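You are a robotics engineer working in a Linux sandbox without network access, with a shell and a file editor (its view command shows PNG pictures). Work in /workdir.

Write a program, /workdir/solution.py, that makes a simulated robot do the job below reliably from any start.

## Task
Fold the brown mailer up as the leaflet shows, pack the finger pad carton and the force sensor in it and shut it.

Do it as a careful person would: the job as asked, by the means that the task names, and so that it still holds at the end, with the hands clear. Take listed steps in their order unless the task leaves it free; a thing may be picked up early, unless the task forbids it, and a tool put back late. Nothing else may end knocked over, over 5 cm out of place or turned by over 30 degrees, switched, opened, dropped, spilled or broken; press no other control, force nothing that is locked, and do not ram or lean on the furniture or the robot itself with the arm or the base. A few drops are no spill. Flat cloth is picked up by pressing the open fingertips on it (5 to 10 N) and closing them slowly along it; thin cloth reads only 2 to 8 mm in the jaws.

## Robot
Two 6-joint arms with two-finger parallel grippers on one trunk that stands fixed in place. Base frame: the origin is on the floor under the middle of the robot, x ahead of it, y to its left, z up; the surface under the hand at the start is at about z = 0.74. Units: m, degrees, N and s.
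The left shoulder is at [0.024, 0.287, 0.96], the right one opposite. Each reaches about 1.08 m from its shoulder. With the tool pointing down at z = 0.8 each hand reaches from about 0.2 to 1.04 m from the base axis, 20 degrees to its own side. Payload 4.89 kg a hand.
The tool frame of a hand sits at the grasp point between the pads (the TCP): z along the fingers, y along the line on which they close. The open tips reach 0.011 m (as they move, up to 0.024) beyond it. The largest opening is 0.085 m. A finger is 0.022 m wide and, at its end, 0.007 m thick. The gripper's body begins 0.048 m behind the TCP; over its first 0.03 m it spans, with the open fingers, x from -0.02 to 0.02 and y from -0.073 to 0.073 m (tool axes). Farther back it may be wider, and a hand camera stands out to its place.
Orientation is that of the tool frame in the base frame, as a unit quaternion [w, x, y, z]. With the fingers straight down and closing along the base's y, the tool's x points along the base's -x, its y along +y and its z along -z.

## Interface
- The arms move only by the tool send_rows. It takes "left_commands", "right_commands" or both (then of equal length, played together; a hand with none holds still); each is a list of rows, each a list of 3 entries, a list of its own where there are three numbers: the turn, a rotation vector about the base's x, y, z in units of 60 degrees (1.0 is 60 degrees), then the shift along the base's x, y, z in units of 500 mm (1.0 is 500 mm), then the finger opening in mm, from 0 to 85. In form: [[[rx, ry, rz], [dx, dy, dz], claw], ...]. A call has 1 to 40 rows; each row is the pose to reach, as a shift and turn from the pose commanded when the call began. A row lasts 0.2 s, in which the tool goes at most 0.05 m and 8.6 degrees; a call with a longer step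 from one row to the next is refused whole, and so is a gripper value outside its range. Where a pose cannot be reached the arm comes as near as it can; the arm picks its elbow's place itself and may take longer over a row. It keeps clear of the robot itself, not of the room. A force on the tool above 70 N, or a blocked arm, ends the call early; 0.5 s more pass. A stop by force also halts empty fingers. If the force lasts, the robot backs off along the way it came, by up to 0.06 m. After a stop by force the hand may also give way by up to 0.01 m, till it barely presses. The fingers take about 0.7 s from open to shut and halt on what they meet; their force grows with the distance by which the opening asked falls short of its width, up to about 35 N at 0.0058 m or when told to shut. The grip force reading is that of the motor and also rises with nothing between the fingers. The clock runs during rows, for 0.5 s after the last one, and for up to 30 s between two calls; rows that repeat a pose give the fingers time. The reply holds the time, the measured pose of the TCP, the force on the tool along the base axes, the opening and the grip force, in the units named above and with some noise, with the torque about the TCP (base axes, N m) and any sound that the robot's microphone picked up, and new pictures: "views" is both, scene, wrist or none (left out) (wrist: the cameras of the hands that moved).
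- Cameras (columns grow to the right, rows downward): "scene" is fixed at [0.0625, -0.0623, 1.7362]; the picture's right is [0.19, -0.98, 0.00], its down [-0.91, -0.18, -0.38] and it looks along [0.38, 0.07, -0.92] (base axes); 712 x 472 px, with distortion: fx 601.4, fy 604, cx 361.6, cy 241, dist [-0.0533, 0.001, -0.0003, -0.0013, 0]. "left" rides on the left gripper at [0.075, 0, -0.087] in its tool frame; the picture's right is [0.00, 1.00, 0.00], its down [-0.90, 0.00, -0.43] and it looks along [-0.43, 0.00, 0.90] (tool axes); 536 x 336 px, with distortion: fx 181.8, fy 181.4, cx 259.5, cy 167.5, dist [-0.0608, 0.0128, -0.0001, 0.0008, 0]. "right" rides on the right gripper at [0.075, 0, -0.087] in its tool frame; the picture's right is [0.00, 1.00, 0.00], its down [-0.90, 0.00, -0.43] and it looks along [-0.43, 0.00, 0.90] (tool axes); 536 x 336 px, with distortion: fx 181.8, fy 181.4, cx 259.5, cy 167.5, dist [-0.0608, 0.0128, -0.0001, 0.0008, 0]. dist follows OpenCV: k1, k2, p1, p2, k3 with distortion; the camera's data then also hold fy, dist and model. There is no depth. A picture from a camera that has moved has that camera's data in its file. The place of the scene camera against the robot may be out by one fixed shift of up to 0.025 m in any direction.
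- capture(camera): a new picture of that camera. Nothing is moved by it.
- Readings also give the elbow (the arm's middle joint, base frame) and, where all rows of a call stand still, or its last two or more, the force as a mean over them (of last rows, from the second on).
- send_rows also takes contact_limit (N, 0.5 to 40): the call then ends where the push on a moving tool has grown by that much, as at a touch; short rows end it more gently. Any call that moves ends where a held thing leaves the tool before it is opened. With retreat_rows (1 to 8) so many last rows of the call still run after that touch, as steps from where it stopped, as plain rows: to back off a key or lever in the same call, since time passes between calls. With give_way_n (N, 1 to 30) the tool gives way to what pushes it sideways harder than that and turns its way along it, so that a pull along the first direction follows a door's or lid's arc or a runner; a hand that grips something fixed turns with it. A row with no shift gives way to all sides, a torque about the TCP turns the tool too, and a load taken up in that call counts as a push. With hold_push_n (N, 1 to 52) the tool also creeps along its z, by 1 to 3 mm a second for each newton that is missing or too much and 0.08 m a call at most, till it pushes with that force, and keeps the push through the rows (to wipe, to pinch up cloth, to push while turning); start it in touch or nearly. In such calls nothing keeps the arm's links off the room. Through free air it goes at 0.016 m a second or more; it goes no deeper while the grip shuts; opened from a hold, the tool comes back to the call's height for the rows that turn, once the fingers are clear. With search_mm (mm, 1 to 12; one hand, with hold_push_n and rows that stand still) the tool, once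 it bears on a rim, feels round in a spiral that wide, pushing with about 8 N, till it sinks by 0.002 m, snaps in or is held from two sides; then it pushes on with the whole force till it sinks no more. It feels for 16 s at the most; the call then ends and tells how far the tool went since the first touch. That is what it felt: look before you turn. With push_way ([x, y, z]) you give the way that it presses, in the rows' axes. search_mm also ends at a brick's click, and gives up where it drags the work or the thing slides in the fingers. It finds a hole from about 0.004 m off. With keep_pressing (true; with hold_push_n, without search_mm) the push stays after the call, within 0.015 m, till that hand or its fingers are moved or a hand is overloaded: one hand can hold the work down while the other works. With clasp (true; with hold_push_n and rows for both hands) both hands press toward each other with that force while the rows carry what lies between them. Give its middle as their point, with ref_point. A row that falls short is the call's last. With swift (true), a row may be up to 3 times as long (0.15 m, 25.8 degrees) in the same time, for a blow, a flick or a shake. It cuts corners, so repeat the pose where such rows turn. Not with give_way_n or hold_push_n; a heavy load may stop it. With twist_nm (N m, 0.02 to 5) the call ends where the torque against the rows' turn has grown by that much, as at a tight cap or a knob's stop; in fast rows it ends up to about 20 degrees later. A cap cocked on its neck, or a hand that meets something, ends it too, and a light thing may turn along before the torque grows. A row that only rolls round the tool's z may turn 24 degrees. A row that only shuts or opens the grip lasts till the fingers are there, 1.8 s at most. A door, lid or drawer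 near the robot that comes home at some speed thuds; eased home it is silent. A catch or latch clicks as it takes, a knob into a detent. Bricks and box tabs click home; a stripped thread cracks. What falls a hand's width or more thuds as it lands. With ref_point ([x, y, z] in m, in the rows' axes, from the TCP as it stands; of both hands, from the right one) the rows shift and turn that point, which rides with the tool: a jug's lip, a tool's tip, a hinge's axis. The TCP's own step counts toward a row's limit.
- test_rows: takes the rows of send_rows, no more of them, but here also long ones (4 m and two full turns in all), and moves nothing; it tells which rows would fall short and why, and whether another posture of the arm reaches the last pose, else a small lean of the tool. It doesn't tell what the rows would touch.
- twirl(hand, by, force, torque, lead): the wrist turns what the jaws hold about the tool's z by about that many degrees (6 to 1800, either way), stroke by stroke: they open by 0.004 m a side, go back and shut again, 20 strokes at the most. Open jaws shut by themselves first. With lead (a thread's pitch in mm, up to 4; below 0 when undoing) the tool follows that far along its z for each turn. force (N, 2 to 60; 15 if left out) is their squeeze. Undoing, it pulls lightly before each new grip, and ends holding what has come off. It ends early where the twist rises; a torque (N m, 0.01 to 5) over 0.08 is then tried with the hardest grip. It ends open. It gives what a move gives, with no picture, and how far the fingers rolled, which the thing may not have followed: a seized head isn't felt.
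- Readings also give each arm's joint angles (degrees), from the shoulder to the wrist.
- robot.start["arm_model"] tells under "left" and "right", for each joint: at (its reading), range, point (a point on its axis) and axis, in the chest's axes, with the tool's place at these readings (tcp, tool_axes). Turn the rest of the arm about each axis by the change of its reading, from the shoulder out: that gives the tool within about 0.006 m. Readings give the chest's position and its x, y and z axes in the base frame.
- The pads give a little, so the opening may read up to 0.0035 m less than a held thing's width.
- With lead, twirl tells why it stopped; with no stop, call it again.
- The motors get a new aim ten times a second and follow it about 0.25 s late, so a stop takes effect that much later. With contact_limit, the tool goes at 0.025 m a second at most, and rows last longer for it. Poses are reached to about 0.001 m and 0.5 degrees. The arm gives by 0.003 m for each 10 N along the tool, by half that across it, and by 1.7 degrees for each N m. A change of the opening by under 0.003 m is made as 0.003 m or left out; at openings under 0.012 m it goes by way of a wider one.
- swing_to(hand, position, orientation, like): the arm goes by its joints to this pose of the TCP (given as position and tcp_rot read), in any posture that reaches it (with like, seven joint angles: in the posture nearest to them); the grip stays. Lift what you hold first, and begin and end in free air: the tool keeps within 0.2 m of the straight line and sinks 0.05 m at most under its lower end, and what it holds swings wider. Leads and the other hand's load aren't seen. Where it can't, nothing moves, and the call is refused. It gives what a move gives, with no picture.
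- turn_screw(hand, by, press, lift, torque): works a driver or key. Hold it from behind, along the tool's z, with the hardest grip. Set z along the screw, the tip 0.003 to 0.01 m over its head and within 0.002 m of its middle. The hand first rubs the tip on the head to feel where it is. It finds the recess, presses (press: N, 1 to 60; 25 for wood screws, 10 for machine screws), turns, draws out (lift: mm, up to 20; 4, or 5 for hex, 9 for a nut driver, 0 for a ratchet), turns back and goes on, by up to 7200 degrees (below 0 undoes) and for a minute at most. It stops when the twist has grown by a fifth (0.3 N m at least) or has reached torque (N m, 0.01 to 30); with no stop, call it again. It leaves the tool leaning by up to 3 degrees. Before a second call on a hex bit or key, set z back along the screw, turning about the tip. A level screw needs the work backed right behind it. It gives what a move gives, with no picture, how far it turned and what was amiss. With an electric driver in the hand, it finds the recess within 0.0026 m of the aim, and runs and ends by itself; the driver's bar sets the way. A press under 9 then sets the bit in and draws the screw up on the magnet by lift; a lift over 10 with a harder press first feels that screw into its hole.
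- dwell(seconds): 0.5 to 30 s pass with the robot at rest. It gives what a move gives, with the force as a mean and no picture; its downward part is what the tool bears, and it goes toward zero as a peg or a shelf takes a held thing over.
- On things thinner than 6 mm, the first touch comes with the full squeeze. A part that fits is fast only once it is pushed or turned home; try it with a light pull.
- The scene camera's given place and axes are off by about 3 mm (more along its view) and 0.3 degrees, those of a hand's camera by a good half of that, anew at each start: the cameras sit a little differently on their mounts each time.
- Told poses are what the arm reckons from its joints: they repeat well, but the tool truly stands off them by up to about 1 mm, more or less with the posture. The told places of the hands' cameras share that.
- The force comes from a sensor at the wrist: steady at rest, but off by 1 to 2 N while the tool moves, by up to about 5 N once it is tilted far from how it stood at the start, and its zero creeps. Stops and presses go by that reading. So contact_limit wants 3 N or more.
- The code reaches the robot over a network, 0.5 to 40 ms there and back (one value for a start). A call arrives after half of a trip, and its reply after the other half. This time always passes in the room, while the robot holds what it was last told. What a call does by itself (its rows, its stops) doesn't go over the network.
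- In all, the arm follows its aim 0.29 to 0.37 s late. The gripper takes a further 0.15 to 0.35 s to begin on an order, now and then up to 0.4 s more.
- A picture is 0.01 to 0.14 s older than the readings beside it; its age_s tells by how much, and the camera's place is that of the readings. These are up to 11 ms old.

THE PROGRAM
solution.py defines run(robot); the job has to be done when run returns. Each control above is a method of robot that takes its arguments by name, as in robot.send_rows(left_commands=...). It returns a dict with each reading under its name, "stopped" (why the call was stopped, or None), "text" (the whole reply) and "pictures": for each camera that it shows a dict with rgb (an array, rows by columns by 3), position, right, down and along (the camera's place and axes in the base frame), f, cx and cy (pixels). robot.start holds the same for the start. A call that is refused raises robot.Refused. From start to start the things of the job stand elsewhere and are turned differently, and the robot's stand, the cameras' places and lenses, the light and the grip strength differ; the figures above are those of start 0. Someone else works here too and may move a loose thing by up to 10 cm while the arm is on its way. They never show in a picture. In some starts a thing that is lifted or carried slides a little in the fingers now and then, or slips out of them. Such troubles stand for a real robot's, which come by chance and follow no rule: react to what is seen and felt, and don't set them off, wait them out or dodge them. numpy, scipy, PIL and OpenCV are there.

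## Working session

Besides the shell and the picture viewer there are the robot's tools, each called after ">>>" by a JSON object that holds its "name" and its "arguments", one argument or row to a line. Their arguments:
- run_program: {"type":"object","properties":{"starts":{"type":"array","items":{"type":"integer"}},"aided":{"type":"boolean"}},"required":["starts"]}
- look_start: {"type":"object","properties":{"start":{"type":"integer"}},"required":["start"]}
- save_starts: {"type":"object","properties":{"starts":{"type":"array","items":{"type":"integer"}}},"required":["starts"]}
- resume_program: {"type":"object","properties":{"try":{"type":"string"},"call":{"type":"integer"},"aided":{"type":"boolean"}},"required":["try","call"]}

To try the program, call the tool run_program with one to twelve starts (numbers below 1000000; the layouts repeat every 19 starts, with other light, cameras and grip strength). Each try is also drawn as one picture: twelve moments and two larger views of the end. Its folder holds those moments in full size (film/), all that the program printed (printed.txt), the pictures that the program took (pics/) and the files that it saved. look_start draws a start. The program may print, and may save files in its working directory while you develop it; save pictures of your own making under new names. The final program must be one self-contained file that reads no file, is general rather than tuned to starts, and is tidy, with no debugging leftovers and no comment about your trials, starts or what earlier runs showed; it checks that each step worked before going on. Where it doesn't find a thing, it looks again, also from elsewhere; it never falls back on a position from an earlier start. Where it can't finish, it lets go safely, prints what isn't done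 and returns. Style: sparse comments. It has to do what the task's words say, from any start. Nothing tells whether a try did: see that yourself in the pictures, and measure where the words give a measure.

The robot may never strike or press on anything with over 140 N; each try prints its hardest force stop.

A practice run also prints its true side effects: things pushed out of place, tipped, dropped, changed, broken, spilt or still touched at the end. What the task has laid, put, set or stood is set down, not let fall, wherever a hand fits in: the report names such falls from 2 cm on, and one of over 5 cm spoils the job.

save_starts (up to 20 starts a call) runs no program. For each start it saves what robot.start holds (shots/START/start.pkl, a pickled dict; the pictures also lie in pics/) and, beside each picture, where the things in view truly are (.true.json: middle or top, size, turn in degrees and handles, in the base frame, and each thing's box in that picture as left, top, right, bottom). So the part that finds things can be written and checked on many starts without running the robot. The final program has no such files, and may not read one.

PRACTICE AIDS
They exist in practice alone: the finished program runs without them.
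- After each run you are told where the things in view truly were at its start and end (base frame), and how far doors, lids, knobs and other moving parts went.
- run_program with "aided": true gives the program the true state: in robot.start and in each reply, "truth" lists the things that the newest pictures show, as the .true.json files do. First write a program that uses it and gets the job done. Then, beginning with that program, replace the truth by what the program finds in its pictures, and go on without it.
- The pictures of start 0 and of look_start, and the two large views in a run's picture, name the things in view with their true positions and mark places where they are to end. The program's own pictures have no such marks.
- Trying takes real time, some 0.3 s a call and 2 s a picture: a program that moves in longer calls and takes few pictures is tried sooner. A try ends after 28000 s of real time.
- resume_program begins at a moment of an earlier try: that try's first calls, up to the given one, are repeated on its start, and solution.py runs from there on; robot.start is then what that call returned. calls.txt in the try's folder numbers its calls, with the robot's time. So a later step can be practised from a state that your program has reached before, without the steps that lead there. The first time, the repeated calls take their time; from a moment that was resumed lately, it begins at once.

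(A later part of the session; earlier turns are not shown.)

```bash
cd /workdir && cat src/g_fold.py
```

```text
class Job(Handler):
    """The folds in the leaflet's order. Card springs back, so most creases are overfolded and held a while."""

    def behind(self, R, pivot, flat, inward, r, angle):
        """Shut fingertips on the outside of a flap, r from its crease; flat and inward hold at angle 0."""
        normal = inward * cos(angle) - flat * sin(angle)
        point = pivot + r * (flat * cos(angle) + inward * sin(angle))
        return self.at(R, point - normal * (HALF_CARD + tip_reach(R, normal)))

    def expect(self, crease, low, high=180):
        if not low <= self.angle(crease) <= high:
            raise Stuck(f'the {crease} stands at {self.angle(crease):.0f} degrees')

    def press_at(self, hand, R, x, y, z, force, opening=0):
        """Comes down on a spot and keeps pressing on it."""
        self.arms.go(hand, self.at(R, vec(x, y, z + 25), opening))
        self.arms.go(hand, self.at(R, vec(x, y, z + 3 + tip_reach(R, Z)), opening), **GENTLE)
        self.arms.press(hand, force, 2.6, keep_pressing=True)
        if abs(self.local(self.arms.tip(hand))[2] - z) > 9:
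            raise Stuck('the fingers did not bear on the card')

    # The front wall, which then serves as a handle

    def wall_aim(self, hand, angle, opening=0, r=36, rise=0, swing=22, x=28):
        g = SIDE[hand]
        R = turn(X, 90 - angle) @ turn(Y, g * swing) @ tool(camera=(g, 0))
        aim = self.at(R, vec(g * x, -WALL_Y - r * cos(angle), HALF_CARD + r * sin(angle) + rise))
        return aim._replace(opening=opening)

    def grip_card(self, hand, most=6):
        if not self.arms.grip(hand, 0, 1, most):
            raise Stuck(f'the {hand} hand missed the card')

    def grip_front(self, hand, **where):
        angle = self.angle('front wall')
        self.arms.go(hand, *(self.wall_aim(hand, angle, 35, r, **where) for r in (120, 75)))
        self.arms.go(hand, self.wall_aim(hand, angle, 35, **where), **GENTLE)
        self.grip_card(hand)

    def hold_front(self, hand):
        self.grip_front(hand)
        self.arms.go(hand, self.wall_aim(hand, 88), STILL)

    def free_front(self, hand, angle, **where):
        self.arms.go(hand, self.wall_aim(hand, angle, **where), STILL, Aim(opening=35), STILL,
                     self.wall_aim(hand, angle, 35, 120, **where), step=25)
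        self.shape['front wall'] = angle

    def bring_back(self):
        """Slides the mailer to its place by the front wall if it has strayed."""
        for _ in range(4):
            if self.angle('front wall') < 35 or (np.abs(self.drag_path()[0] - self.goal()) < (15, 30, 6)).all():
                return
            hand = 'left' if wrap(self.shape['yaw'] + 90) < -25 else 'right'
            self.rest()
            self.grip_front(hand)
            self.drag(hand, self.drag_path()[::4])
            self.free_front(hand, self.angle('front wall'))
            self.rest()
            self.look()

    def fork_front(self):
        """The left hand lifts the blank so that the right one can get a finger under the front wall."""
        arms = self.arms
        self.lay_out()
        held = arms.aim['left'].point

        def fork(angle, opening):
            return self.wall_aim('right', angle, opening, 43, swing=0)

        def shifted_fork(*shift):
            aim = fork(45, 60)
            return aim._replace(point=aim.point + turn(Z, self.shape['yaw']) @ shift)

        arms.go('right', shifted_fork(100, -30, 170), shifted_fork(60, -50, 110))
        arms.go('left', Aim(held + 80 * Z), step=15)
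        arms.go('right', shifted_fork(0, -50, 10))
        arms.go('right', shifted_fork(0, 0, 5), **GENTLE)
        arms.gripped.clear()
        arms.go('left', Aim(held + 15 * Z), step=15)
        arms.go('right', *(fork(45, opening) for opening in (45, 30, 15)))
        self.grip_card('right', 14)
        arms.go('left', Aim(held), STILL, Aim(opening=OPEN), STILL, step=15)
        arms.lift('left', 100)
        self.rest('left')
        arms.go('right', *(fork(a, 0) for a in (*range(50, 116, 5), *range(110, 59, -10))), STILL, Aim(opening=35),
                STILL, self.wall_aim('right', 60, 35, 100, swing=0))
        self.loose['front wall'] = 5
        self.look(folded={'front wall': range(0, 100, 5)})

    def fold_front(self):
        if self.angle('front wall') < 35:
            self.fork_front()
            self.expect('front wall', 35)
        self.grip_front('right', swing=0)
        start = self.angle('front wall')
        self.arms.go('right', *(self.wall_aim('right', a, swing=0) for a in np.linspace(start, 140, 18)))
        self.arms.wait(6)
        self.arms.go('right', *(self.wall_aim('right', a, swing=0) for a in np.linspace(135, 88, 7)))
        self.free_front('right', 82, swing=0)
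        self.rest('right')
        self.look(folded={'front wall': range(0, 100, 5)})
        self.expect('front wall', 72)

    # The back wall, raised by the lid with the left fingers as a bar

    def bar_aim(self, angle, x=-55, slack=0):
        R = tool(np.interp(angle, [85, 130], [62, 30]), (-1, 0), (1, 0))
        normal = vec(0, -sin(angle), cos(angle))
        return self.behind(R, vec(x, WALL_Y, HALF_CARD) - normal * (slack + 30 * max(-R[:, 2] @ normal, 0)),
                           Y, Z, np.interp(angle, [30, 90], [189, 180]), angle)

    def sweep_bar(self, start, peak, seconds, end):
        self.arms.go('left', *(self.bar_aim(a) for a in np.arange(start, peak, 4)), self.bar_aim(peak))
        self.arms.wait(seconds)
        self.arms.go('left', *(self.bar_aim(a) for a in np.arange(peak, end, -7)), self.bar_aim(end))

    def raise_back(self):
        """The right hand tips the blank up to let the bar under the tuck flap, then holds the base down."""
        arms, bar, rest = self.arms, tool(62, (-1, 0), (1, 0)), self.angle('front wall')

        def tipped(by):
            return self.wall_aim('right', rest - by, rise=.7 * by, swing=0)

        arms.go('left', self.at(bar, vec(-200, 200, 120)))
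        self.grip_front('right', swing=0)
        arms.go('right', *map(tipped, range(5, 36, 5)))
        arms.go('left', self.at(bar, vec(-110, 237, 30)))
        arms.go('left', self.at(bar, vec(-90, 237, 15)), self.at(bar, vec(-55, 237, 15)), **GENTLE)
        arms.go('right', *map(tipped, range(30, 4, -5)), STILL, Aim(opening=30), STILL,
                self.wall_aim('right', rest - 5, 30, 90, swing=0))
        arms.go('right', self.at(tool(12, (.5, -1)), vec(35, 0, 110)))
        self.press_at('right', tool(12, (.5, -1)), 35, 0, 3, 20)
        self.sweep_bar(14, 94, 4, 45)
        arms.lift('right', 130)
        self.rest('right')
        self.shape['back wall'] = 48
        self.look('right', 'scene')

    def fold_back(self):
        self.loose.update({'back wall': 5, 'lid': 2, 'tuck': 2})
        if self.angle('back wall') < 30:
            self.raise_back()
        else:
            self.arms.go('left', *(self.bar_aim(self.angle('back wall') - 10, x, 10) for x in (-200, -55)))
        R = tool(20, (1, 0), (1, 0))
        self.arms.go('right', self.at(R, vec(190, 0, 120), 56))
        self.press_at('right', R, 162, 0, 3, 35, 56)
        self.sweep_bar(self.angle('back wall'), 147, 6, 70)
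        self.arms.go('left', self.bar_aim(70, -170, 6), self.at(tool(45, (-1, 0), (1, 0)), vec(-220, 40, 200)))
        self.arms.lift('right', 130)
        self.rest()
        self.look(folded={'back wall': range(0, 100, 4)})
        self.expect('back wall', 70)

    # The ears

    def fold_ear(self, hand, end):
        g, e = SIDE[hand], -1 if end == 'front' else 1
        skew, lean, offset = (.22, 48, .7) if end == 'front' else (-.1, 58, 3)
        bar = tool(lean, (g, skew), (-g, -skew))

        def push(angle):
            return self.behind(bar, vec(g * 89.7, e * (WALL_Y + offset), 22), g * X, -e * Y, 30, angle)

        self.arms.go(hand, *(self.at(bar, vec(g * x, e * y, z))
                             for x, y, z in ((170, 0, 100), (156, 40, 30), (150, 72, 26))), push(-30))
        self.arms.go(hand, *map(push, range(-15, 162, 8)), **GENTLE)
        self.arms.wait(5)
        self.arms.go(hand, *map(push, range(150, 69, -16)), self.at(bar, vec(g * 150, e * 15, 35)))
        self.shape[f'{hand} {end} ear'] = 85

    def fold_ears(self, hand):
        self.hold_front(OTHER[hand])
        self.shape['front wall'] = 88
        ends = ['front', 'back']
        for _ in range(3):
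            for end in ends:
                self.fold_ear(hand, end)
            self.arms.lift(hand, 110)
            views = self.look(hand, 'scene')
            ends = [end for end in ('front', 'back') if not self.is_folded(views, f'{hand} {end} ear')]
            if not ends:
                break
        self.free_front(OTHER[hand], 84)
        self.rest()
        self.look()
        if ends:
            raise Stuck(f'the {hand} {ends[0]} ear still stands out')

    def is_folded(self, views, ear):
        return scan(views, self.shape, ear, (85, 20, 0))[ear] == 85

    # The side walls, rolled over the ears

    def side_axes(self, hand, lean):
        """The wrist also leans forward a little, clear of the lid."""
        return turn(X, np.interp(lean, [35, 48], [8, 0])) @ tool(lean, (SIDE[hand], 0))

    def side_aim(self, hand, x, z, lean=0, opening=0):
        return self.at(self.side_axes(hand, lean), vec(SIDE[hand] * x, 0, z), opening)

    def astride(self, hand, inner, outer, z):
        return self.side_aim(hand, (inner + outer) / 2, z, 0, outer - inner)

    def roll_over(self, hand):
        """The holder lifts the mailer to let the other hand under the side flap, which that hand then rolls in."""
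        arms, g, holder = self.arms, SIDE[hand], OTHER[hand]
        rest, tips = self.angle('front wall'), partial(self.side_aim, hand)

        def raising(angle):
            return self.behind(self.side_axes(hand, np.interp(angle, [50, 90], [48, 35])), vec(g * WALL_X, 0, HALF_CARD),
                               g * X, Z, np.interp(angle, [14, 60], [115, 105]), angle)

        def rolling(angle):
            return self.behind(self.side_axes(hand, np.interp(angle, [0, 80], [35, 0])),
                               vec(g * (WALL_X - angle / 40), 0, LID_Z), Z, -g * X, 42, angle)

        arms.go(hand, tips(260, 70, 54), tips(250, 11, 54))
        self.grip_front(holder)
        arms.go(holder, self.wall_aim(holder, rest, rise=50), step=15)
        arms.go(hand, tips(211, 11, 54), **GENTLE)
        arms.go(holder, self.wall_aim(holder, rest, rise=10), self.wall_aim(holder, 88), step=15)
        arms.go(hand, tips(205, 20, 52), tips(200, 32, 50), tips(194, 44, 48), tips(186, 57, 48),
                *map(raising, range(38, 91, 6)), **GENTLE)
        arms.go(hand, *map(rolling, range(0, 89, 8)), **GENTLE)
        self.shape.update({f'{hand} {crease}': 90 for crease in ('outer wall', 'wall top', 'inner wall')})
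        arms.go(hand, *(self.astride(hand, 49, 49 + opening, 69) for opening in (15, 30, 45, 60)))
        arms.go(hand, *(self.astride(hand, *pads) for pads in ((49, 109, 60), (50, 107, 50), (53, 106, 40))), step=5)

    def roll_again(self, hand):
        """Gathers a wall that has sprung open: one finger stands it up, then the other folds the inner wall down."""
        def gather(angle, lean, opening=70, back=0):
            x = WALL_X + 42 * cos(angle) + 2 - opening / 2 * cos(lean) + back * sin(lean)
            return self.side_aim(hand, x, 42 * sin(angle) + opening / 2 * sin(lean) + back * cos(lean), lean, opening)

        start = max(self.angle(f'{hand} outer wall') - 10, 25)
        self.hold_front(OTHER[hand])
        self.arms.go(hand, gather(start, 45, back=80))
        self.arms.go(hand, *(gather(angle, 40) for angle in np.linspace(start, 90, 8)),
                     gather(90, 25, 60), gather(90, 12, 52), gather(90, 0, 48), self.astride(hand, 53, 97, 38), **GENTLE)

    def press_top(self, hand):
        """Bears on the inner edge of a wall top; the arm's give sets the force."""
        g = SIDE[hand]
        R = tool(9, (-.4 * g, -1), (g, 0))
        self.arms.go(hand, self.at(R, vec(g * 100, -20, 110)), self.at(R, vec(g * 88, -8, 76)))
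        self.arms.go(hand, self.at(R, vec(g * 88, -8, 57)), STILL, STILL, STILL, step=3)
        self.arms.go(hand, self.at(R, vec(g * 88, -8, 76)), self.at(R, vec(g * 130, -20, 130)))

    def latch(self, hand):
        """Pinches the double wall and rubs it down till its tab clicks into the base; tells whether it did."""
        arms, clicks, astride = self.arms, self.arms.clicks, partial(self.astride, hand)
        arms.go(hand, astride(58, 102, 32), astride(64, 100, 26), step=5)
        for inner, outer in ((72, 97), (78, 96)):
            arms.go(hand, astride(inner, outer, 26), STILL, STILL)
        for squeeze in (7, 4, 0):
            for opening in (13, squeeze):
                arms.go(hand, self.side_aim(hand, 90, 26, 0, opening), STILL, STILL)
            arms.touch(hand, self.side_aim(hand, 90, 7, 0, squeeze), force=38)
            arms.go(hand, Aim(opening=20), STILL, STILL, astride(78, 98, 26))
            if arms.clicks > clicks:
                break
        arms.go(hand, astride(75, 105, 30), STILL, astride(75, 105, 88))
        if arms.clicks == clicks or self.angle('back wall') > 83:
            self.press_top(hand)
        return arms.clicks > clicks

    def roll_side(self, hand):
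        wall = f'{hand} outer wall'
        stood = self.angle(wall) > 85
        self.loose[wall] = 5
        if self.angle(f'{hand} inner wall'):
            self.roll_again(hand)
        else:
            self.roll_over(hand)
        clicked = self.latch(hand)
        self.free_front(OTHER[hand], 88)
        self.rest()
        self.look(folded={wall: range(0, 91, 5)})
        self.expect(wall, 85)
        if not clicked and not stood:
            raise Stuck(f'the tab of the {hand} wall did not click home')
        del self.loose[wall]

    def stand_back(self):
        """Pushes the back wall upright till its ear slips under the right wall top, which then holds it."""
        bar = tool(62, (1, .35), (-1, -.35))

        def push(angle, x=75):
            return self.behind(bar, vec(x, WALL_Y, HALF_CARD), Y, Z, 46, angle)

        start = min(self.angle('back wall'), 70) - 10
        way = [self.at(bar, vec(200, 60, 100)), self.at(bar, vec(170, 90, 45)), push(start, 120), push(start)]
        self.grip_front('left', x=-50)
        self.arms.go('right', *way)
        self.arms.touch('right', *map(push, np.linspace(start + 5, 108, 13)), force=32)
        self.arms.go('right', *way[::-1])
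        self.free_front('left', 88, x=-50)
        self.rest()
        self.look(folded={'back wall': range(50, 96, 3)})
        self.expect('back wall', 83)
        self.press_top('right')
        self.rest('right')
        self.look()

    # Packing

    def put_in(self, name, hand, x):
        """The hand leans in the box to keep its knuckles off the side wall."""
        arms, g, width = self.arms, SIDE[hand], ITEMS[name].width
        level = tool(8, (0, -1))
        leant = turn(Y, -g * ITEMS[name].lean) @ level

        def carry(R, x, y, z):
            return self.at(R, vec(g * x, y, z), width)._replace(opening=None)

        holding = self.pick(name, hand)
        if is_cramped(*self.items[name][:2]):
            return self.put_aside(name, hand, holding)
        out, back = self.place_of(name) * (g, 1)
        way = [carry(level, max(out, 235), back, 20), carry(level, 235, -10, 20)] if back > 10 else []
        arms.go(hand, holding(self.items[name][:2], 20), *way, carry(level, 215, -10, 20))
        self.look()
        arms.go(hand, carry(level, 185, -10, 90), carry(leant, x, 3, 92))
        arms.go(hand, carry(leant, x, 3, 28), **GENTLE)
        arms.touch(hand, carry(leant, x, 3, 5))
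        point, axes, _ = arms.aim[hand]
        arms.go(hand, Aim(opening=width + 7), STILL, Aim(point - 100 * axes[:, 2]), step=25)
        self.items[name] = self.world(g * x * X)

    def slide(self, hand, start, end):
        """Moves a thing that the open hand cannot reach round, by a fingertip on its top."""
        R = tool(8, (0, -1))
        self.arms.go(hand, self.at(R, vec(start[0], -10, 130)), self.at(R, vec(*start, 80)))
        self.arms.touch(hand, self.at(R, vec(*start, ITEM_HEIGHT - 3)))
        self.arms.press(hand, 6, 1)
        self.arms.go(hand, Aim(self.arms.aim[hand].point + turn(Z, self.shape['yaw']) @ (*(end - start), 0)), STILL,
                     step=4, hold_push_n=6, push_way=[0, 0, -1])
        self.arms.lift(hand, 130)

    def pack(self, name):
        hand = self.hand_for(name)
        spot = vec(SIDE[hand] * ITEMS[name].x, 3)
        moved = False
        for _ in range(6):
            views = self.views(hand)
            self.rest(hand)
            views += self.look()
            pose, clear = ITEMS[name].find(views, self.world(0 * X)[:2] - 100, (200, 200), 2 * HALF_CARD)
            if clear > 1.2:
                self.items[name] = pose
            elif moved or self.is_in_box(name):
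                self.seek(name)
                self.rest()
            place = self.place_of(name)
            if (np.abs(place - spot) < 9).all():
                return
            moved = True
            if self.is_in_box(name):
                self.slide(hand, place, spot)
            elif self.is_by_box(name):
                self.slide(hand, place, vec(np.sign(place[0]) * 210, place[1]))
            else:
                self.put_in(name, hand, abs(spot[0]))
        raise Stuck(f'the {name} does not lie in its place in the box')

    # The lid

    def fold_tuck(self):
        arms, side, R = self.arms, tool(76, (-1, 0), (1, 0)), tool(14, (1, -.6))

        def hold(x, z):
            return self.at(side, vec(-x, WALL_Y, z), 36)

        def push(angle):
            return self.behind(R, vec(-35, WALL_Y, LID_Z + LID_DEPTH), Z, -Y, 38, angle)

        arms.go('left', self.at(tool(45, (-1, 0), (1, 0)), vec(-200, WALL_Y, 150), 36), hold(160, 105))
        arms.go('left', hold(100, 87), hold(70, 78), contact_limit=10)
        self.grip_card('left')
        arms.go('right', self.at(R, vec(150, 40, 240)), self.at(R, vec(-35, 78, 240)), push(-25))
        arms.go('right', *map(push, np.linspace(-15, 100, 16)), **GENTLE)
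        arms.go('right', *map(push, np.linspace(90, 35, 7)), self.at(R, vec(150, 40, 230)))
        arms.go('left', Aim(opening=36), STILL, hold(165, 105),
                self.at(tool(45, (-1, 0), (1, 0)), vec(-200, WALL_Y, 150), 36), step=25)
        self.rest()
        self.look(folded={'tuck': range(0, 100, 5)})
        self.expect('tuck', 30)

    def pin(self, hand):
        """Holds the box down by the top of a side wall."""
        g = SIDE[hand]
        R = tool(12, (g, -.5), (g, 0))
        self.arms.go(hand, self.at(tool(20, (g, 0)), vec(g * 190, -10, 140)), self.at(R, vec(g * 150, -8, 120)))
        self.press_at(hand, R, g * 100, -8, LID_Z + HALF_CARD, 30)

    def unpin(self, hand):
        self.arms.lift(hand, 130)
        self.arms.go(hand, self.at(tool(20, (SIDE[hand], 0)), vec(SIDE[hand] * 200, 0, 150)))

    def fold_wing(self, hand):
        """One finger pushes the wing round while the other stays behind the lid."""
        g, wing = SIDE[hand], f'{hand} wing'
        R = tool(68, (g, 0), (-g, 0))

        def pads(x, front, rear, z=106):
            return self.at(R, vec(g * x, (front + rear) / 2, z), rear - front)

        def push(angle):
            r = np.interp(angle, [20, 70], [45, 36])
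            x = 82 + r * cos(angle) + HALF_CARD * sin(angle) + 4 * min(1, angle / 90)
            front = WALL_Y - r * sin(angle) + HALF_CARD * cos(angle) + np.interp(angle, [83, 97], [7, 0])
            return pads(x, front, max(front, 49) if angle > 40 else front)

        self.pin(OTHER[hand])
        self.arms.go(hand, pads(175, 72, 72, 130), pads(127, 72, 72))
        self.arms.go(hand, *map(push, np.linspace(0, 160, 24)), **GENTLE)
        self.arms.wait(5)
        self.arms.go(hand, *map(push, np.linspace(150, 85, 7)), pads(140, 8, 52, 125), pads(190, 8, 52, 150))
        self.unpin(OTHER[hand])
        self.rest()
        self.loose[wing] = 5
        self.look(folded={wing: range(0, 120, 5)})
        self.expect(wing, 80)

    def shut_lid(self):
        """The open fingers sit astride the crease of the tuck flap and steer it in behind the front wall."""
        arms, R, opening = self.arms, tool(5, (1, 0), (1, 0)), 46

        def astride(angle, *shift):
            bend = np.interp(angle, [0, 30, 55, 68, 80], [100, 108, 118, 118, 100])
            lid, tuck = np.tan(np.radians([angle, 180 - angle - bend]))
            room = opening - (angle > 20) * HALF_CARD * (1 / cos(angle) + 1 / abs(cos(angle + bend)))
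            drop = room / (lid + tuck)
            point = vec(0, WALL_Y - LID_DEPTH * sin(angle) + drop * lid + HALF_CARD / cos(angle) - opening / 2,
                        LID_Z + LID_DEPTH * cos(angle) - drop)
            return self.at(R, point + (shift or 0), opening)

        def on_lid(angle, r):
            return self.at(R, vec(0, WALL_Y - r * sin(angle) - opening / 2, LID_Z + r * cos(angle) + HALF_CARD), opening)

        def over_tuck(height):
            y = WALL_Y - LID_DEPTH * sin(start) - 36 * sin(min(start + self.angle('tuck'), 90)) + opening / 2
            return self.at(R, vec(0, y, LID_Z + LID_DEPTH * cos(start) + height), opening)

        start = np.clip(self.angle('lid'), 0, 66)
        self.pin('left')
        arms.go('right', self.at(tool(20, (1, 0)), vec(190, 15, 215), opening), self.at(R, vec(150, 35, 220), opening),
                over_tuck(62))
        arms.go('right', over_tuck(10), astride(start, 0, 6, 0), **GENTLE)
        arms.go('right', *(astride(a) for a in (*range(0, 49, 4), *range(50, 73, 2)) if a > start - 3), **GENTLE)
        arms.go('right', *(on_lid(*p) for p in ((74, 52), (76, 62), (78, 70), (82, 74), (87, 76))), **GENTLE)
        for force in (6, 12):
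            arms.press('right', force, 2.4)
        arms.wait(5)
        arms.lift('right', 170)
        self.unpin('left')
        self.rest()
        self.shape.update({'tuck': 88, 'lid': 90})
        self.look(folded={'lid': range(0, 96, 3)})
        self.expect('lid', 86)

    # Keeping going

    def let_go(self):
        for hand in sorted(HANDS, key=self.arms.gripped.__contains__):
            self.arms.withdraw(hand)
        if self.shape:
            self.rest()

    def attempt(self, step, *arguments):
        """Does a step; after trouble it lets go, looks again and repeats it."""
        for tries_left in range(4, -1, -1):
            try:
                self.bring_back()
                return step(*arguments)
            except Stuck:
                if not tries_left or not self.shape:
                    raise
                self.let_go()
                self.look(folded={crease: range(0, 96, 5) for crease in self.loose})
```

```bash
cd /workdir && cat src/f_job.py src/h_run.py
```

```text
# ---------------------------------------------------------------- the job

Item = namedtuple('Item', 'find width x lean')
ITEMS = {'force sensor': Item(find_sensor, 45, 46, 20), 'finger pad carton': Item(find_carton, 70, 34, 14)}
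HAND_CAMERA_ERROR = [.3] * 3 + [2.5] * 3
SCENE_CAMERA_ERROR = [.5] * 3 + [20] * 3
GENTLE = {'contact_limit': 20}
GRIP_X = 219
ITEM_DEPTH = 45
ARM_Y = 410


class Station:
    """What is known of the table, the mailer and the items, and how it is kept up to date."""

    def __init__(self, robot):
        self.robot = robot
        self.arms = Arms(robot)
        self.fixes = {camera: np.zeros(6) for camera in ('scene', *HANDS)}
        self.shape = None
        self.edge = None
        self.free_table = None
        self.items = {}
        self.loose = {}

    def world(self, point):
        return vec(self.shape['x'], self.shape['y'], TABLE) + turn(Z, self.shape['yaw']) @ point

    def local(self, point):
        return turn(Z, -self.shape['yaw']) @ (point - self.world(np.zeros(3)))

    def at(self, R, point, opening=0):
        """The aim that puts the middle of the fingertips at a point; R and point in the mailer's frame."""
        return Aim(self.world(point - R[:, 2] * tip_length(opening)), turn(Z, self.shape['yaw']) @ R, opening)

    def angle(self, crease):
        return (self.shape or {}).get(crease, 0)

    def views(self, *cameras):
        return [View(self.robot.capture(camera=camera)['pictures'][camera], self.fixes[camera])
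                for camera in cameras or self.fixes]

    def lookout(self, hand, x, y, height, camera=(-1, 0), lean=0):
        """A pose to look from, in the base frame."""
        return Aim(vec(x, y, TABLE + height), tool(lean, (0, -SIDE[hand]), camera), OPEN)

    def survey(self):
        """Finds the blank, the table's edge and the items, and calibrates the cameras on the blank."""
        views = [View(self.robot.start['pictures'][camera], fix) for camera, fix in self.fixes.items()]
        for x, spread in ((400, 450), (550, 200), (350, 250), (500, 400)):
            shape, match = find_blank(views)
            if match > .5 and self.calibrate(shape):
                return
            self.arms.move({hand: [self.lookout(hand, x, -SIDE[hand] * spread, 300), STILL] for hand in HANDS})
            views = self.views()
        raise Stuck('the flat mailer was not found')

    def calibrate(self, shape):
        x, y = footprint(shape['x'], shape['y'], shape['yaw']).mean(0)
        x, views = np.clip(x, 400, 540), []
        for spread, height, side in ((210, 150, (0, 1)), (140, 150, (0, -1)), (330, 260, (-1, 0))):
            self.arms.move({hand: [self.lookout(hand, x, y - g * spread, height, (side[0], g * side[1]),
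                                                20 * abs(side[0])), STILL] for hand, g in SIDE.items()})
            views += self.views(*HANDS)
        views += self.views('scene')
        errors = [(fix, SCENE_CAMERA_ERROR if camera == 'scene' else HAND_CAMERA_ERROR)
                  for camera, fix in self.fixes.items()]
        for fix in self.fixes.values():
            fix[:] = 0
        anywhere = {'x': 30, 'y': 30, 'yaw': 5}
        shape = fit(views[:-1], find_blank(views[:-1])[0], anywhere, reaches=(20, 12, 8, 5))[0]
        self.shape, agree, _ = fit(views, shape, anywhere, errors, reaches=(20, 12, 8, 5, 3, 2, 2))
        edges = [edge for edge in (find_edge(view, self.shape) for view in views[-3:]) if edge]
        if agree < .6 or not edges:
            return False
        self.edge = float(np.median(edges))
        self.free_table = np.max([view.plan(view.pale, (0, -800), (900, 1600), 0, 10) for view in views], 0)
        for name in ITEMS:
            self.seek(name, views)
        return True

    def seek(self, name, views=None):
        """Searches the whole table for an item, from further places if need be."""
        for x, spread in ((400, 450), (550, 300), (380, 200), (None, None)):
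            pose, clear = ITEMS[name].find(views or self.views(), vec(self.edge - 10, -700), (540, 1400))
            if clear > 1.2:
                self.items[name] = pose
                return
            if x:
                self.arms.move({hand: [self.lookout(hand, x, -g * spread, 300), STILL] for hand, g in SIDE.items()})
                views = None
        raise Stuck(f'the {name} was not found')

    def look(self, *cameras, folded=None):
        """Updates the mailer's place and its loose creases; folded maps creases to the angles they may have."""
        views = self.views(*cameras)
        free = {'x': 15, 'y': 15, 'yaw': 5, **self.loose}
        shape = self.shape
        for wide in (False, True):
            for key, span in (('x', 120), ('y', 120), ('yaw', 45)) * 3 * wide:
                shape = scan(views, shape, key, shape[key] + np.linspace(-span, span, 31))
            for crease, angles in (folded or {}).items():
                shape = scan(views, shape, crease, angles)
                free[crease] = 10
            found, agree, doubt = fit(views, shape, free)
            if agree > .5 and max(doubt['x'], doubt['y']) < 1.5:
                self.shape = found
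                return views
        if cameras:
            return self.look(folded=folded)
        raise Stuck('the mailer was not seen where it should be')

    def rest(self, *hands):
        """Takes hands to their places beside the mailer, from where they see it."""
        self.arms.move({hand: [self.at(tool(25, (SIDE[hand], 0)), vec(SIDE[hand] * 240, -10, 175)), STILL]
                        for hand in hands or HANDS})


class Handler(Station):
    """Moves the items and the flat blank about the table."""

    def hand_for(self, name):
        leftmost = max(self.items, key=lambda other: self.items[other][1])
        return 'left' if name == leftmost else 'right'

    # Items

    def place_of(self, name):
        return self.local(vec(*self.items[name][:2], TABLE))[:2]

    def is_in_box(self, name):
        return (np.abs(self.place_of(name)) < (WALL_X, WALL_Y)).all()

    def is_by_box(self, name):
        return self.angle('left inner wall') and (np.abs(self.place_of(name)) < (175, 90)).all()

    def grasp(self, name, hand):
        """Tool axes and width of the grip: the carton by its ends, but leaning away where the arm is cramped."""
        x, y, yaw = self.items[name]
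        width = ITEMS[name].width
        if not is_cramped(x, y):
            return turn(Z, wrap(yaw + 90, 180) - 90 if width > ITEM_DEPTH else -90) @ tool(8, (0, -1)), width
        away = np.degrees(np.arctan2(y + SIDE[hand] * ARM_Y, x)) - 90
        if width > ITEM_DEPTH:
            width = width if abs(wrap(yaw - away, 180)) < 45 else ITEM_DEPTH
            away += wrap(yaw - away, 90)
        return turn(Z, away) @ tool(-25, (0, -1)), width

    def pick(self, name, hand):
        """Grips an item on the table; gives a function for the aim that holds it at a place and height."""
        height = 110
        for _ in range(8):
            if self.is_by_box(name):
                raise Stuck(f'the {name} lies too near the box to be gripped')
            R, width = self.grasp(name, hand)
            place, opening = self.items[name][:2], min(width + 25, OPEN)

            def holding(place, height, opening=None):
                low = 11 * abs(R[2, 0]) - 1.5
                return Aim(vec(*place, TABLE + height + low) - R[:, 2] * tip_length(width), R, opening)

            self.arms.go(hand, holding(place, height, opening), STILL)
            seen, clear = ITEMS[name].find(self.views(hand), place - 130, (260, 260))
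            if clear < 1.2:
                self.arms.lift(hand, 260)
                self.seek(name)
                height = 110
                continue
            self.items[name], planned = seen, R
            R, seen_width = self.grasp(name, hand)
            if np.linalg.norm(seen[:2] - place) > 12 or np.linalg.norm(rotvec(R @ planned.T)) > 20 or seen_width != width:
                continue
            if height > 40:
                height = 40
                continue
            self.arms.go(hand, holding(seen[:2], 26))
            if not self.arms.touch(hand, holding(seen[:2], 5), force=6):
                if self.arms.grip(hand, width - 8, width - 4.5, width + 2.5):
                    return holding
                self.arms.go(hand, Aim(opening=opening))
            self.arms.lift(hand, 110)
            height = 110
        raise Stuck(f'the {name} could not be picked up')

    def keep_out(self):
        """Points that the blank and the hands at work on it pass over."""
        path = self.drag_path()
        grips = [(g * x, y) for g in (-1, 1) for x in (GRIP_X, 235) for y in (-55, 55)]
        work = [(g * x, y) for g in (-1, 1) for x in (250, 280) for y in (-30, 0, 30)]
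        work += [(-x, y) for x in (100, 130, 160) for y in (200, 230, 260)]
        return np.vstack([footprint(*pose) for pose in path] +
                         [grips @ turn(Z, pose[2])[:2, :2].T + pose[:2] for pose in path] +
                         [work @ turn(Z, path[-1][2])[:2, :2].T + path[-1][:2]])

    def put_aside(self, name, hand, holding):
        """Sets the gripped item down at the nearest clear spot on its hand's side."""
        place = self.items[name][:2]
        x, y = np.meshgrid(np.arange(0, 900, 10), np.arange(-800, 800, 10), indexing='ij')
        clear = cv2.erode(cv2.morphologyEx(self.free_table, cv2.MORPH_CLOSE, np.ones((3, 3))), np.ones((9, 9))) > .5
        usable = clear | (np.hypot(x - place[0], y - place[1]) < 90)
        usable &= (x > max(self.edge + 70, 405)) & (x < self.goal()[0] + 190) & (SIDE[hand] * y < 0)
        spots = np.column_stack([x[usable], y[usable]])
        others = [pose[:2] for other, pose in self.items.items() if other != name]
        spots = spots[(gap(spots, self.keep_out()) > ITEMS[name].width * .6 + 35) & (gap(spots, others) > 130)]
        if not len(spots):
            raise Stuck(f'there is no room to put the {name} aside')
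        spot = spots[gap(spots, [place]).argmin()]
        opening = min(self.arms.opening(hand) + 20, OPEN)
        with suppress(Slipped):
            self.arms.go(hand, holding(place, 18), holding(spot, 18), step=20)
            self.arms.touch(hand, holding(spot, 4))
        self.arms.go(hand, Aim(opening=opening), STILL)
        self.arms.lift(hand, 130)
        self.items[name], clear = ITEMS[name].find(self.views(hand), self.arms.tip(hand)[:2] - 130, (260, 260))
        self.arms.lift(hand, 230)
        if clear < 1.2:
            self.seek(name)

    # Laying the blank square in front of the robot

    def goal(self):
        return vec(max(420, self.edge + 100), 0, -90)

    def drag_path(self):
        """Poses of the blank on its way to the goal; it leaves the leaflet's side first."""
        change = vec(*(self.shape[key] for key in ('x', 'y', 'yaw'))) - self.goal()
        change[2] = wrap(change[2])
        return [self.goal() + change * (max(0, 1 - t / .35), 1 - t, 1 - t) for t in np.linspace(0, 1, 21)]

    def clear_the_way(self):
        for _ in range(10):
            in_the_way = [name for name, pose in self.items.items()
                          if gap([pose[:2]], self.keep_out())[0] < ITEMS[name].width * .6 + 15]
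            if not in_the_way:
                return
            name, hand = in_the_way[0], self.hand_for(in_the_way[0])
            self.put_aside(name, hand, self.pick(name, hand))
        raise Stuck('the items stay in the way of the blank')

    def pinch(self, hand):
        """Takes the end of an inner wall by its side edges; tells whether it is held.

        One finger comes down beside the wall and pushes it, so that the other is sure to clear it.
        """
        g = SIDE[hand]
        upright = tool(camera=(-g, 0))

        def finger_at(y, z, roll=4.5, x=GRIP_X + 9):
            R = turn(X, -roll) @ upright
            return self.at(R, vec(g * x, y, z) - turn(X, -roll) @ Y * OPEN / 2, OPEN)

        for height in (130, 45):
            before = self.world(g * GRIP_X * X)
            self.arms.go(hand, finger_at(46, height), STILL)
            self.look(hand, 'scene')
            if np.linalg.norm(self.world(g * GRIP_X * X) - before) > 20:
                return False
        self.arms.go(hand, finger_at(46, 22), step=15)
        if self.arms.touch(hand, finger_at(46, 6), force=5):
            return False
        floor = 0
        if self.arms.touch(hand, finger_at(46, -3), step=2):
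            floor = self.local(self.arms.tip(hand))[2] - sin(4.5) * OPEN / 2
        if floor > 2.4:
            return False
        z = floor + 1
        self.arms.go(hand, finger_at(46, z), finger_at(39.5, z), finger_at(39.2, z, 0), finger_at(38.5, z, 0), STILL,
                     finger_at(39.5, z, 0), finger_at(39.5, z, 0, GRIP_X), STILL, step=2, swing=1.5)
        return self.arms.grip(hand, 78, 81.5, 84.5)

    def held_aim(self, hand, pose, height=0):
        """Where the hand has to be for the blank in it to lie at pose."""
        point, axes, _ = self.arms.aim[hand]
        return Aim(vec(*pose[:2], TABLE + height) + turn(Z, pose[2]) @ self.local(point),
                   turn(Z, pose[2] - self.shape['yaw']) @ axes)

    def lay_out(self):
        """Drags the blank to the goal; the left hand ends holding it by the left inner wall."""
        for _ in range(15):
            self.clear_the_way()
            askew = wrap(self.shape['yaw'] + 90) > 30 or is_cramped(*self.world(-GRIP_X * X)[:2])
            hand = 'right' if askew else 'left'
            away = OTHER[hand]
            self.arms.move({hand: [Aim(opening=OPEN)], away: [self.lookout(away, 430, -SIDE[away] * 470, 260, lean=25)]})
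            if self.pinch(hand):
                self.look(hand, 'scene')
                self.drag(hand, self.drag_path())
                off = self.drag_path()[0] - self.goal()
                if 'left' in self.arms.gripped and (np.abs(off) < (8, 15, 3)).all():
                    return
            self.arms.go(hand, Aim(opening=OPEN), STILL)
            self.arms.lift(hand, 200)
        raise Stuck('the blank could not be laid square')

    def drag(self, hand, path):
        """Slides the gripped mailer through a list of poses, as far as the grip lasts."""
        aims = [self.held_aim(hand, pose, 1) for pose in path]
        with suppress(Slipped):
            self.arms.go(hand, *aims, step=15, swing=3)
        reached = gap([aim.point for aim in aims], [self.arms.aim[hand].point]).argmin()
        self.shape.update(zip(('x', 'y', 'yaw'), path[reached]))
        self.look()


def is_cramped(x, y):
    """Close in front of a shoulder the arm cannot fold far enough to point straight down."""
    return np.hypot(x, abs(y) - ARM_Y) < 390


def gap(points, others):
    """The distance from each point to the nearest of the others."""
    return cKDTree(others).query(points)[0]


def run(robot):
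    job = Job(robot)
    steps = [('find the mailer and the items', job.survey),
             ('fold the front wall', job.fold_front),
             ('fold the back wall', job.fold_back),
             *((f'fold the {side} ears', job.fold_ears, side) for side in ('left', 'right')),
             ('roll the right side wall', job.roll_side, 'right'),
             ('stand the back wall upright', job.stand_back),
             ('roll the left side wall', job.roll_side, 'left'),
             *((f'pack the {name}', job.pack, name) for name in ITEMS),
             ('fold the tuck flap', job.fold_tuck),
             *((f'fold the {side} wing', job.fold_wing, side) for side in ('left', 'right')),
             ('shut the lid', job.shut_lid)]
    for k, (_, *step) in enumerate(steps):
        try:
            job.attempt(*step)
        except Stuck as trouble:
            with suppress(Stuck):
                job.let_go()
            print(f'Gave up: {trouble}. Not done: {", ".join(step[0] for step in steps[k:])}.')
            return
    print('The mailer is folded, packed and shut.')
```

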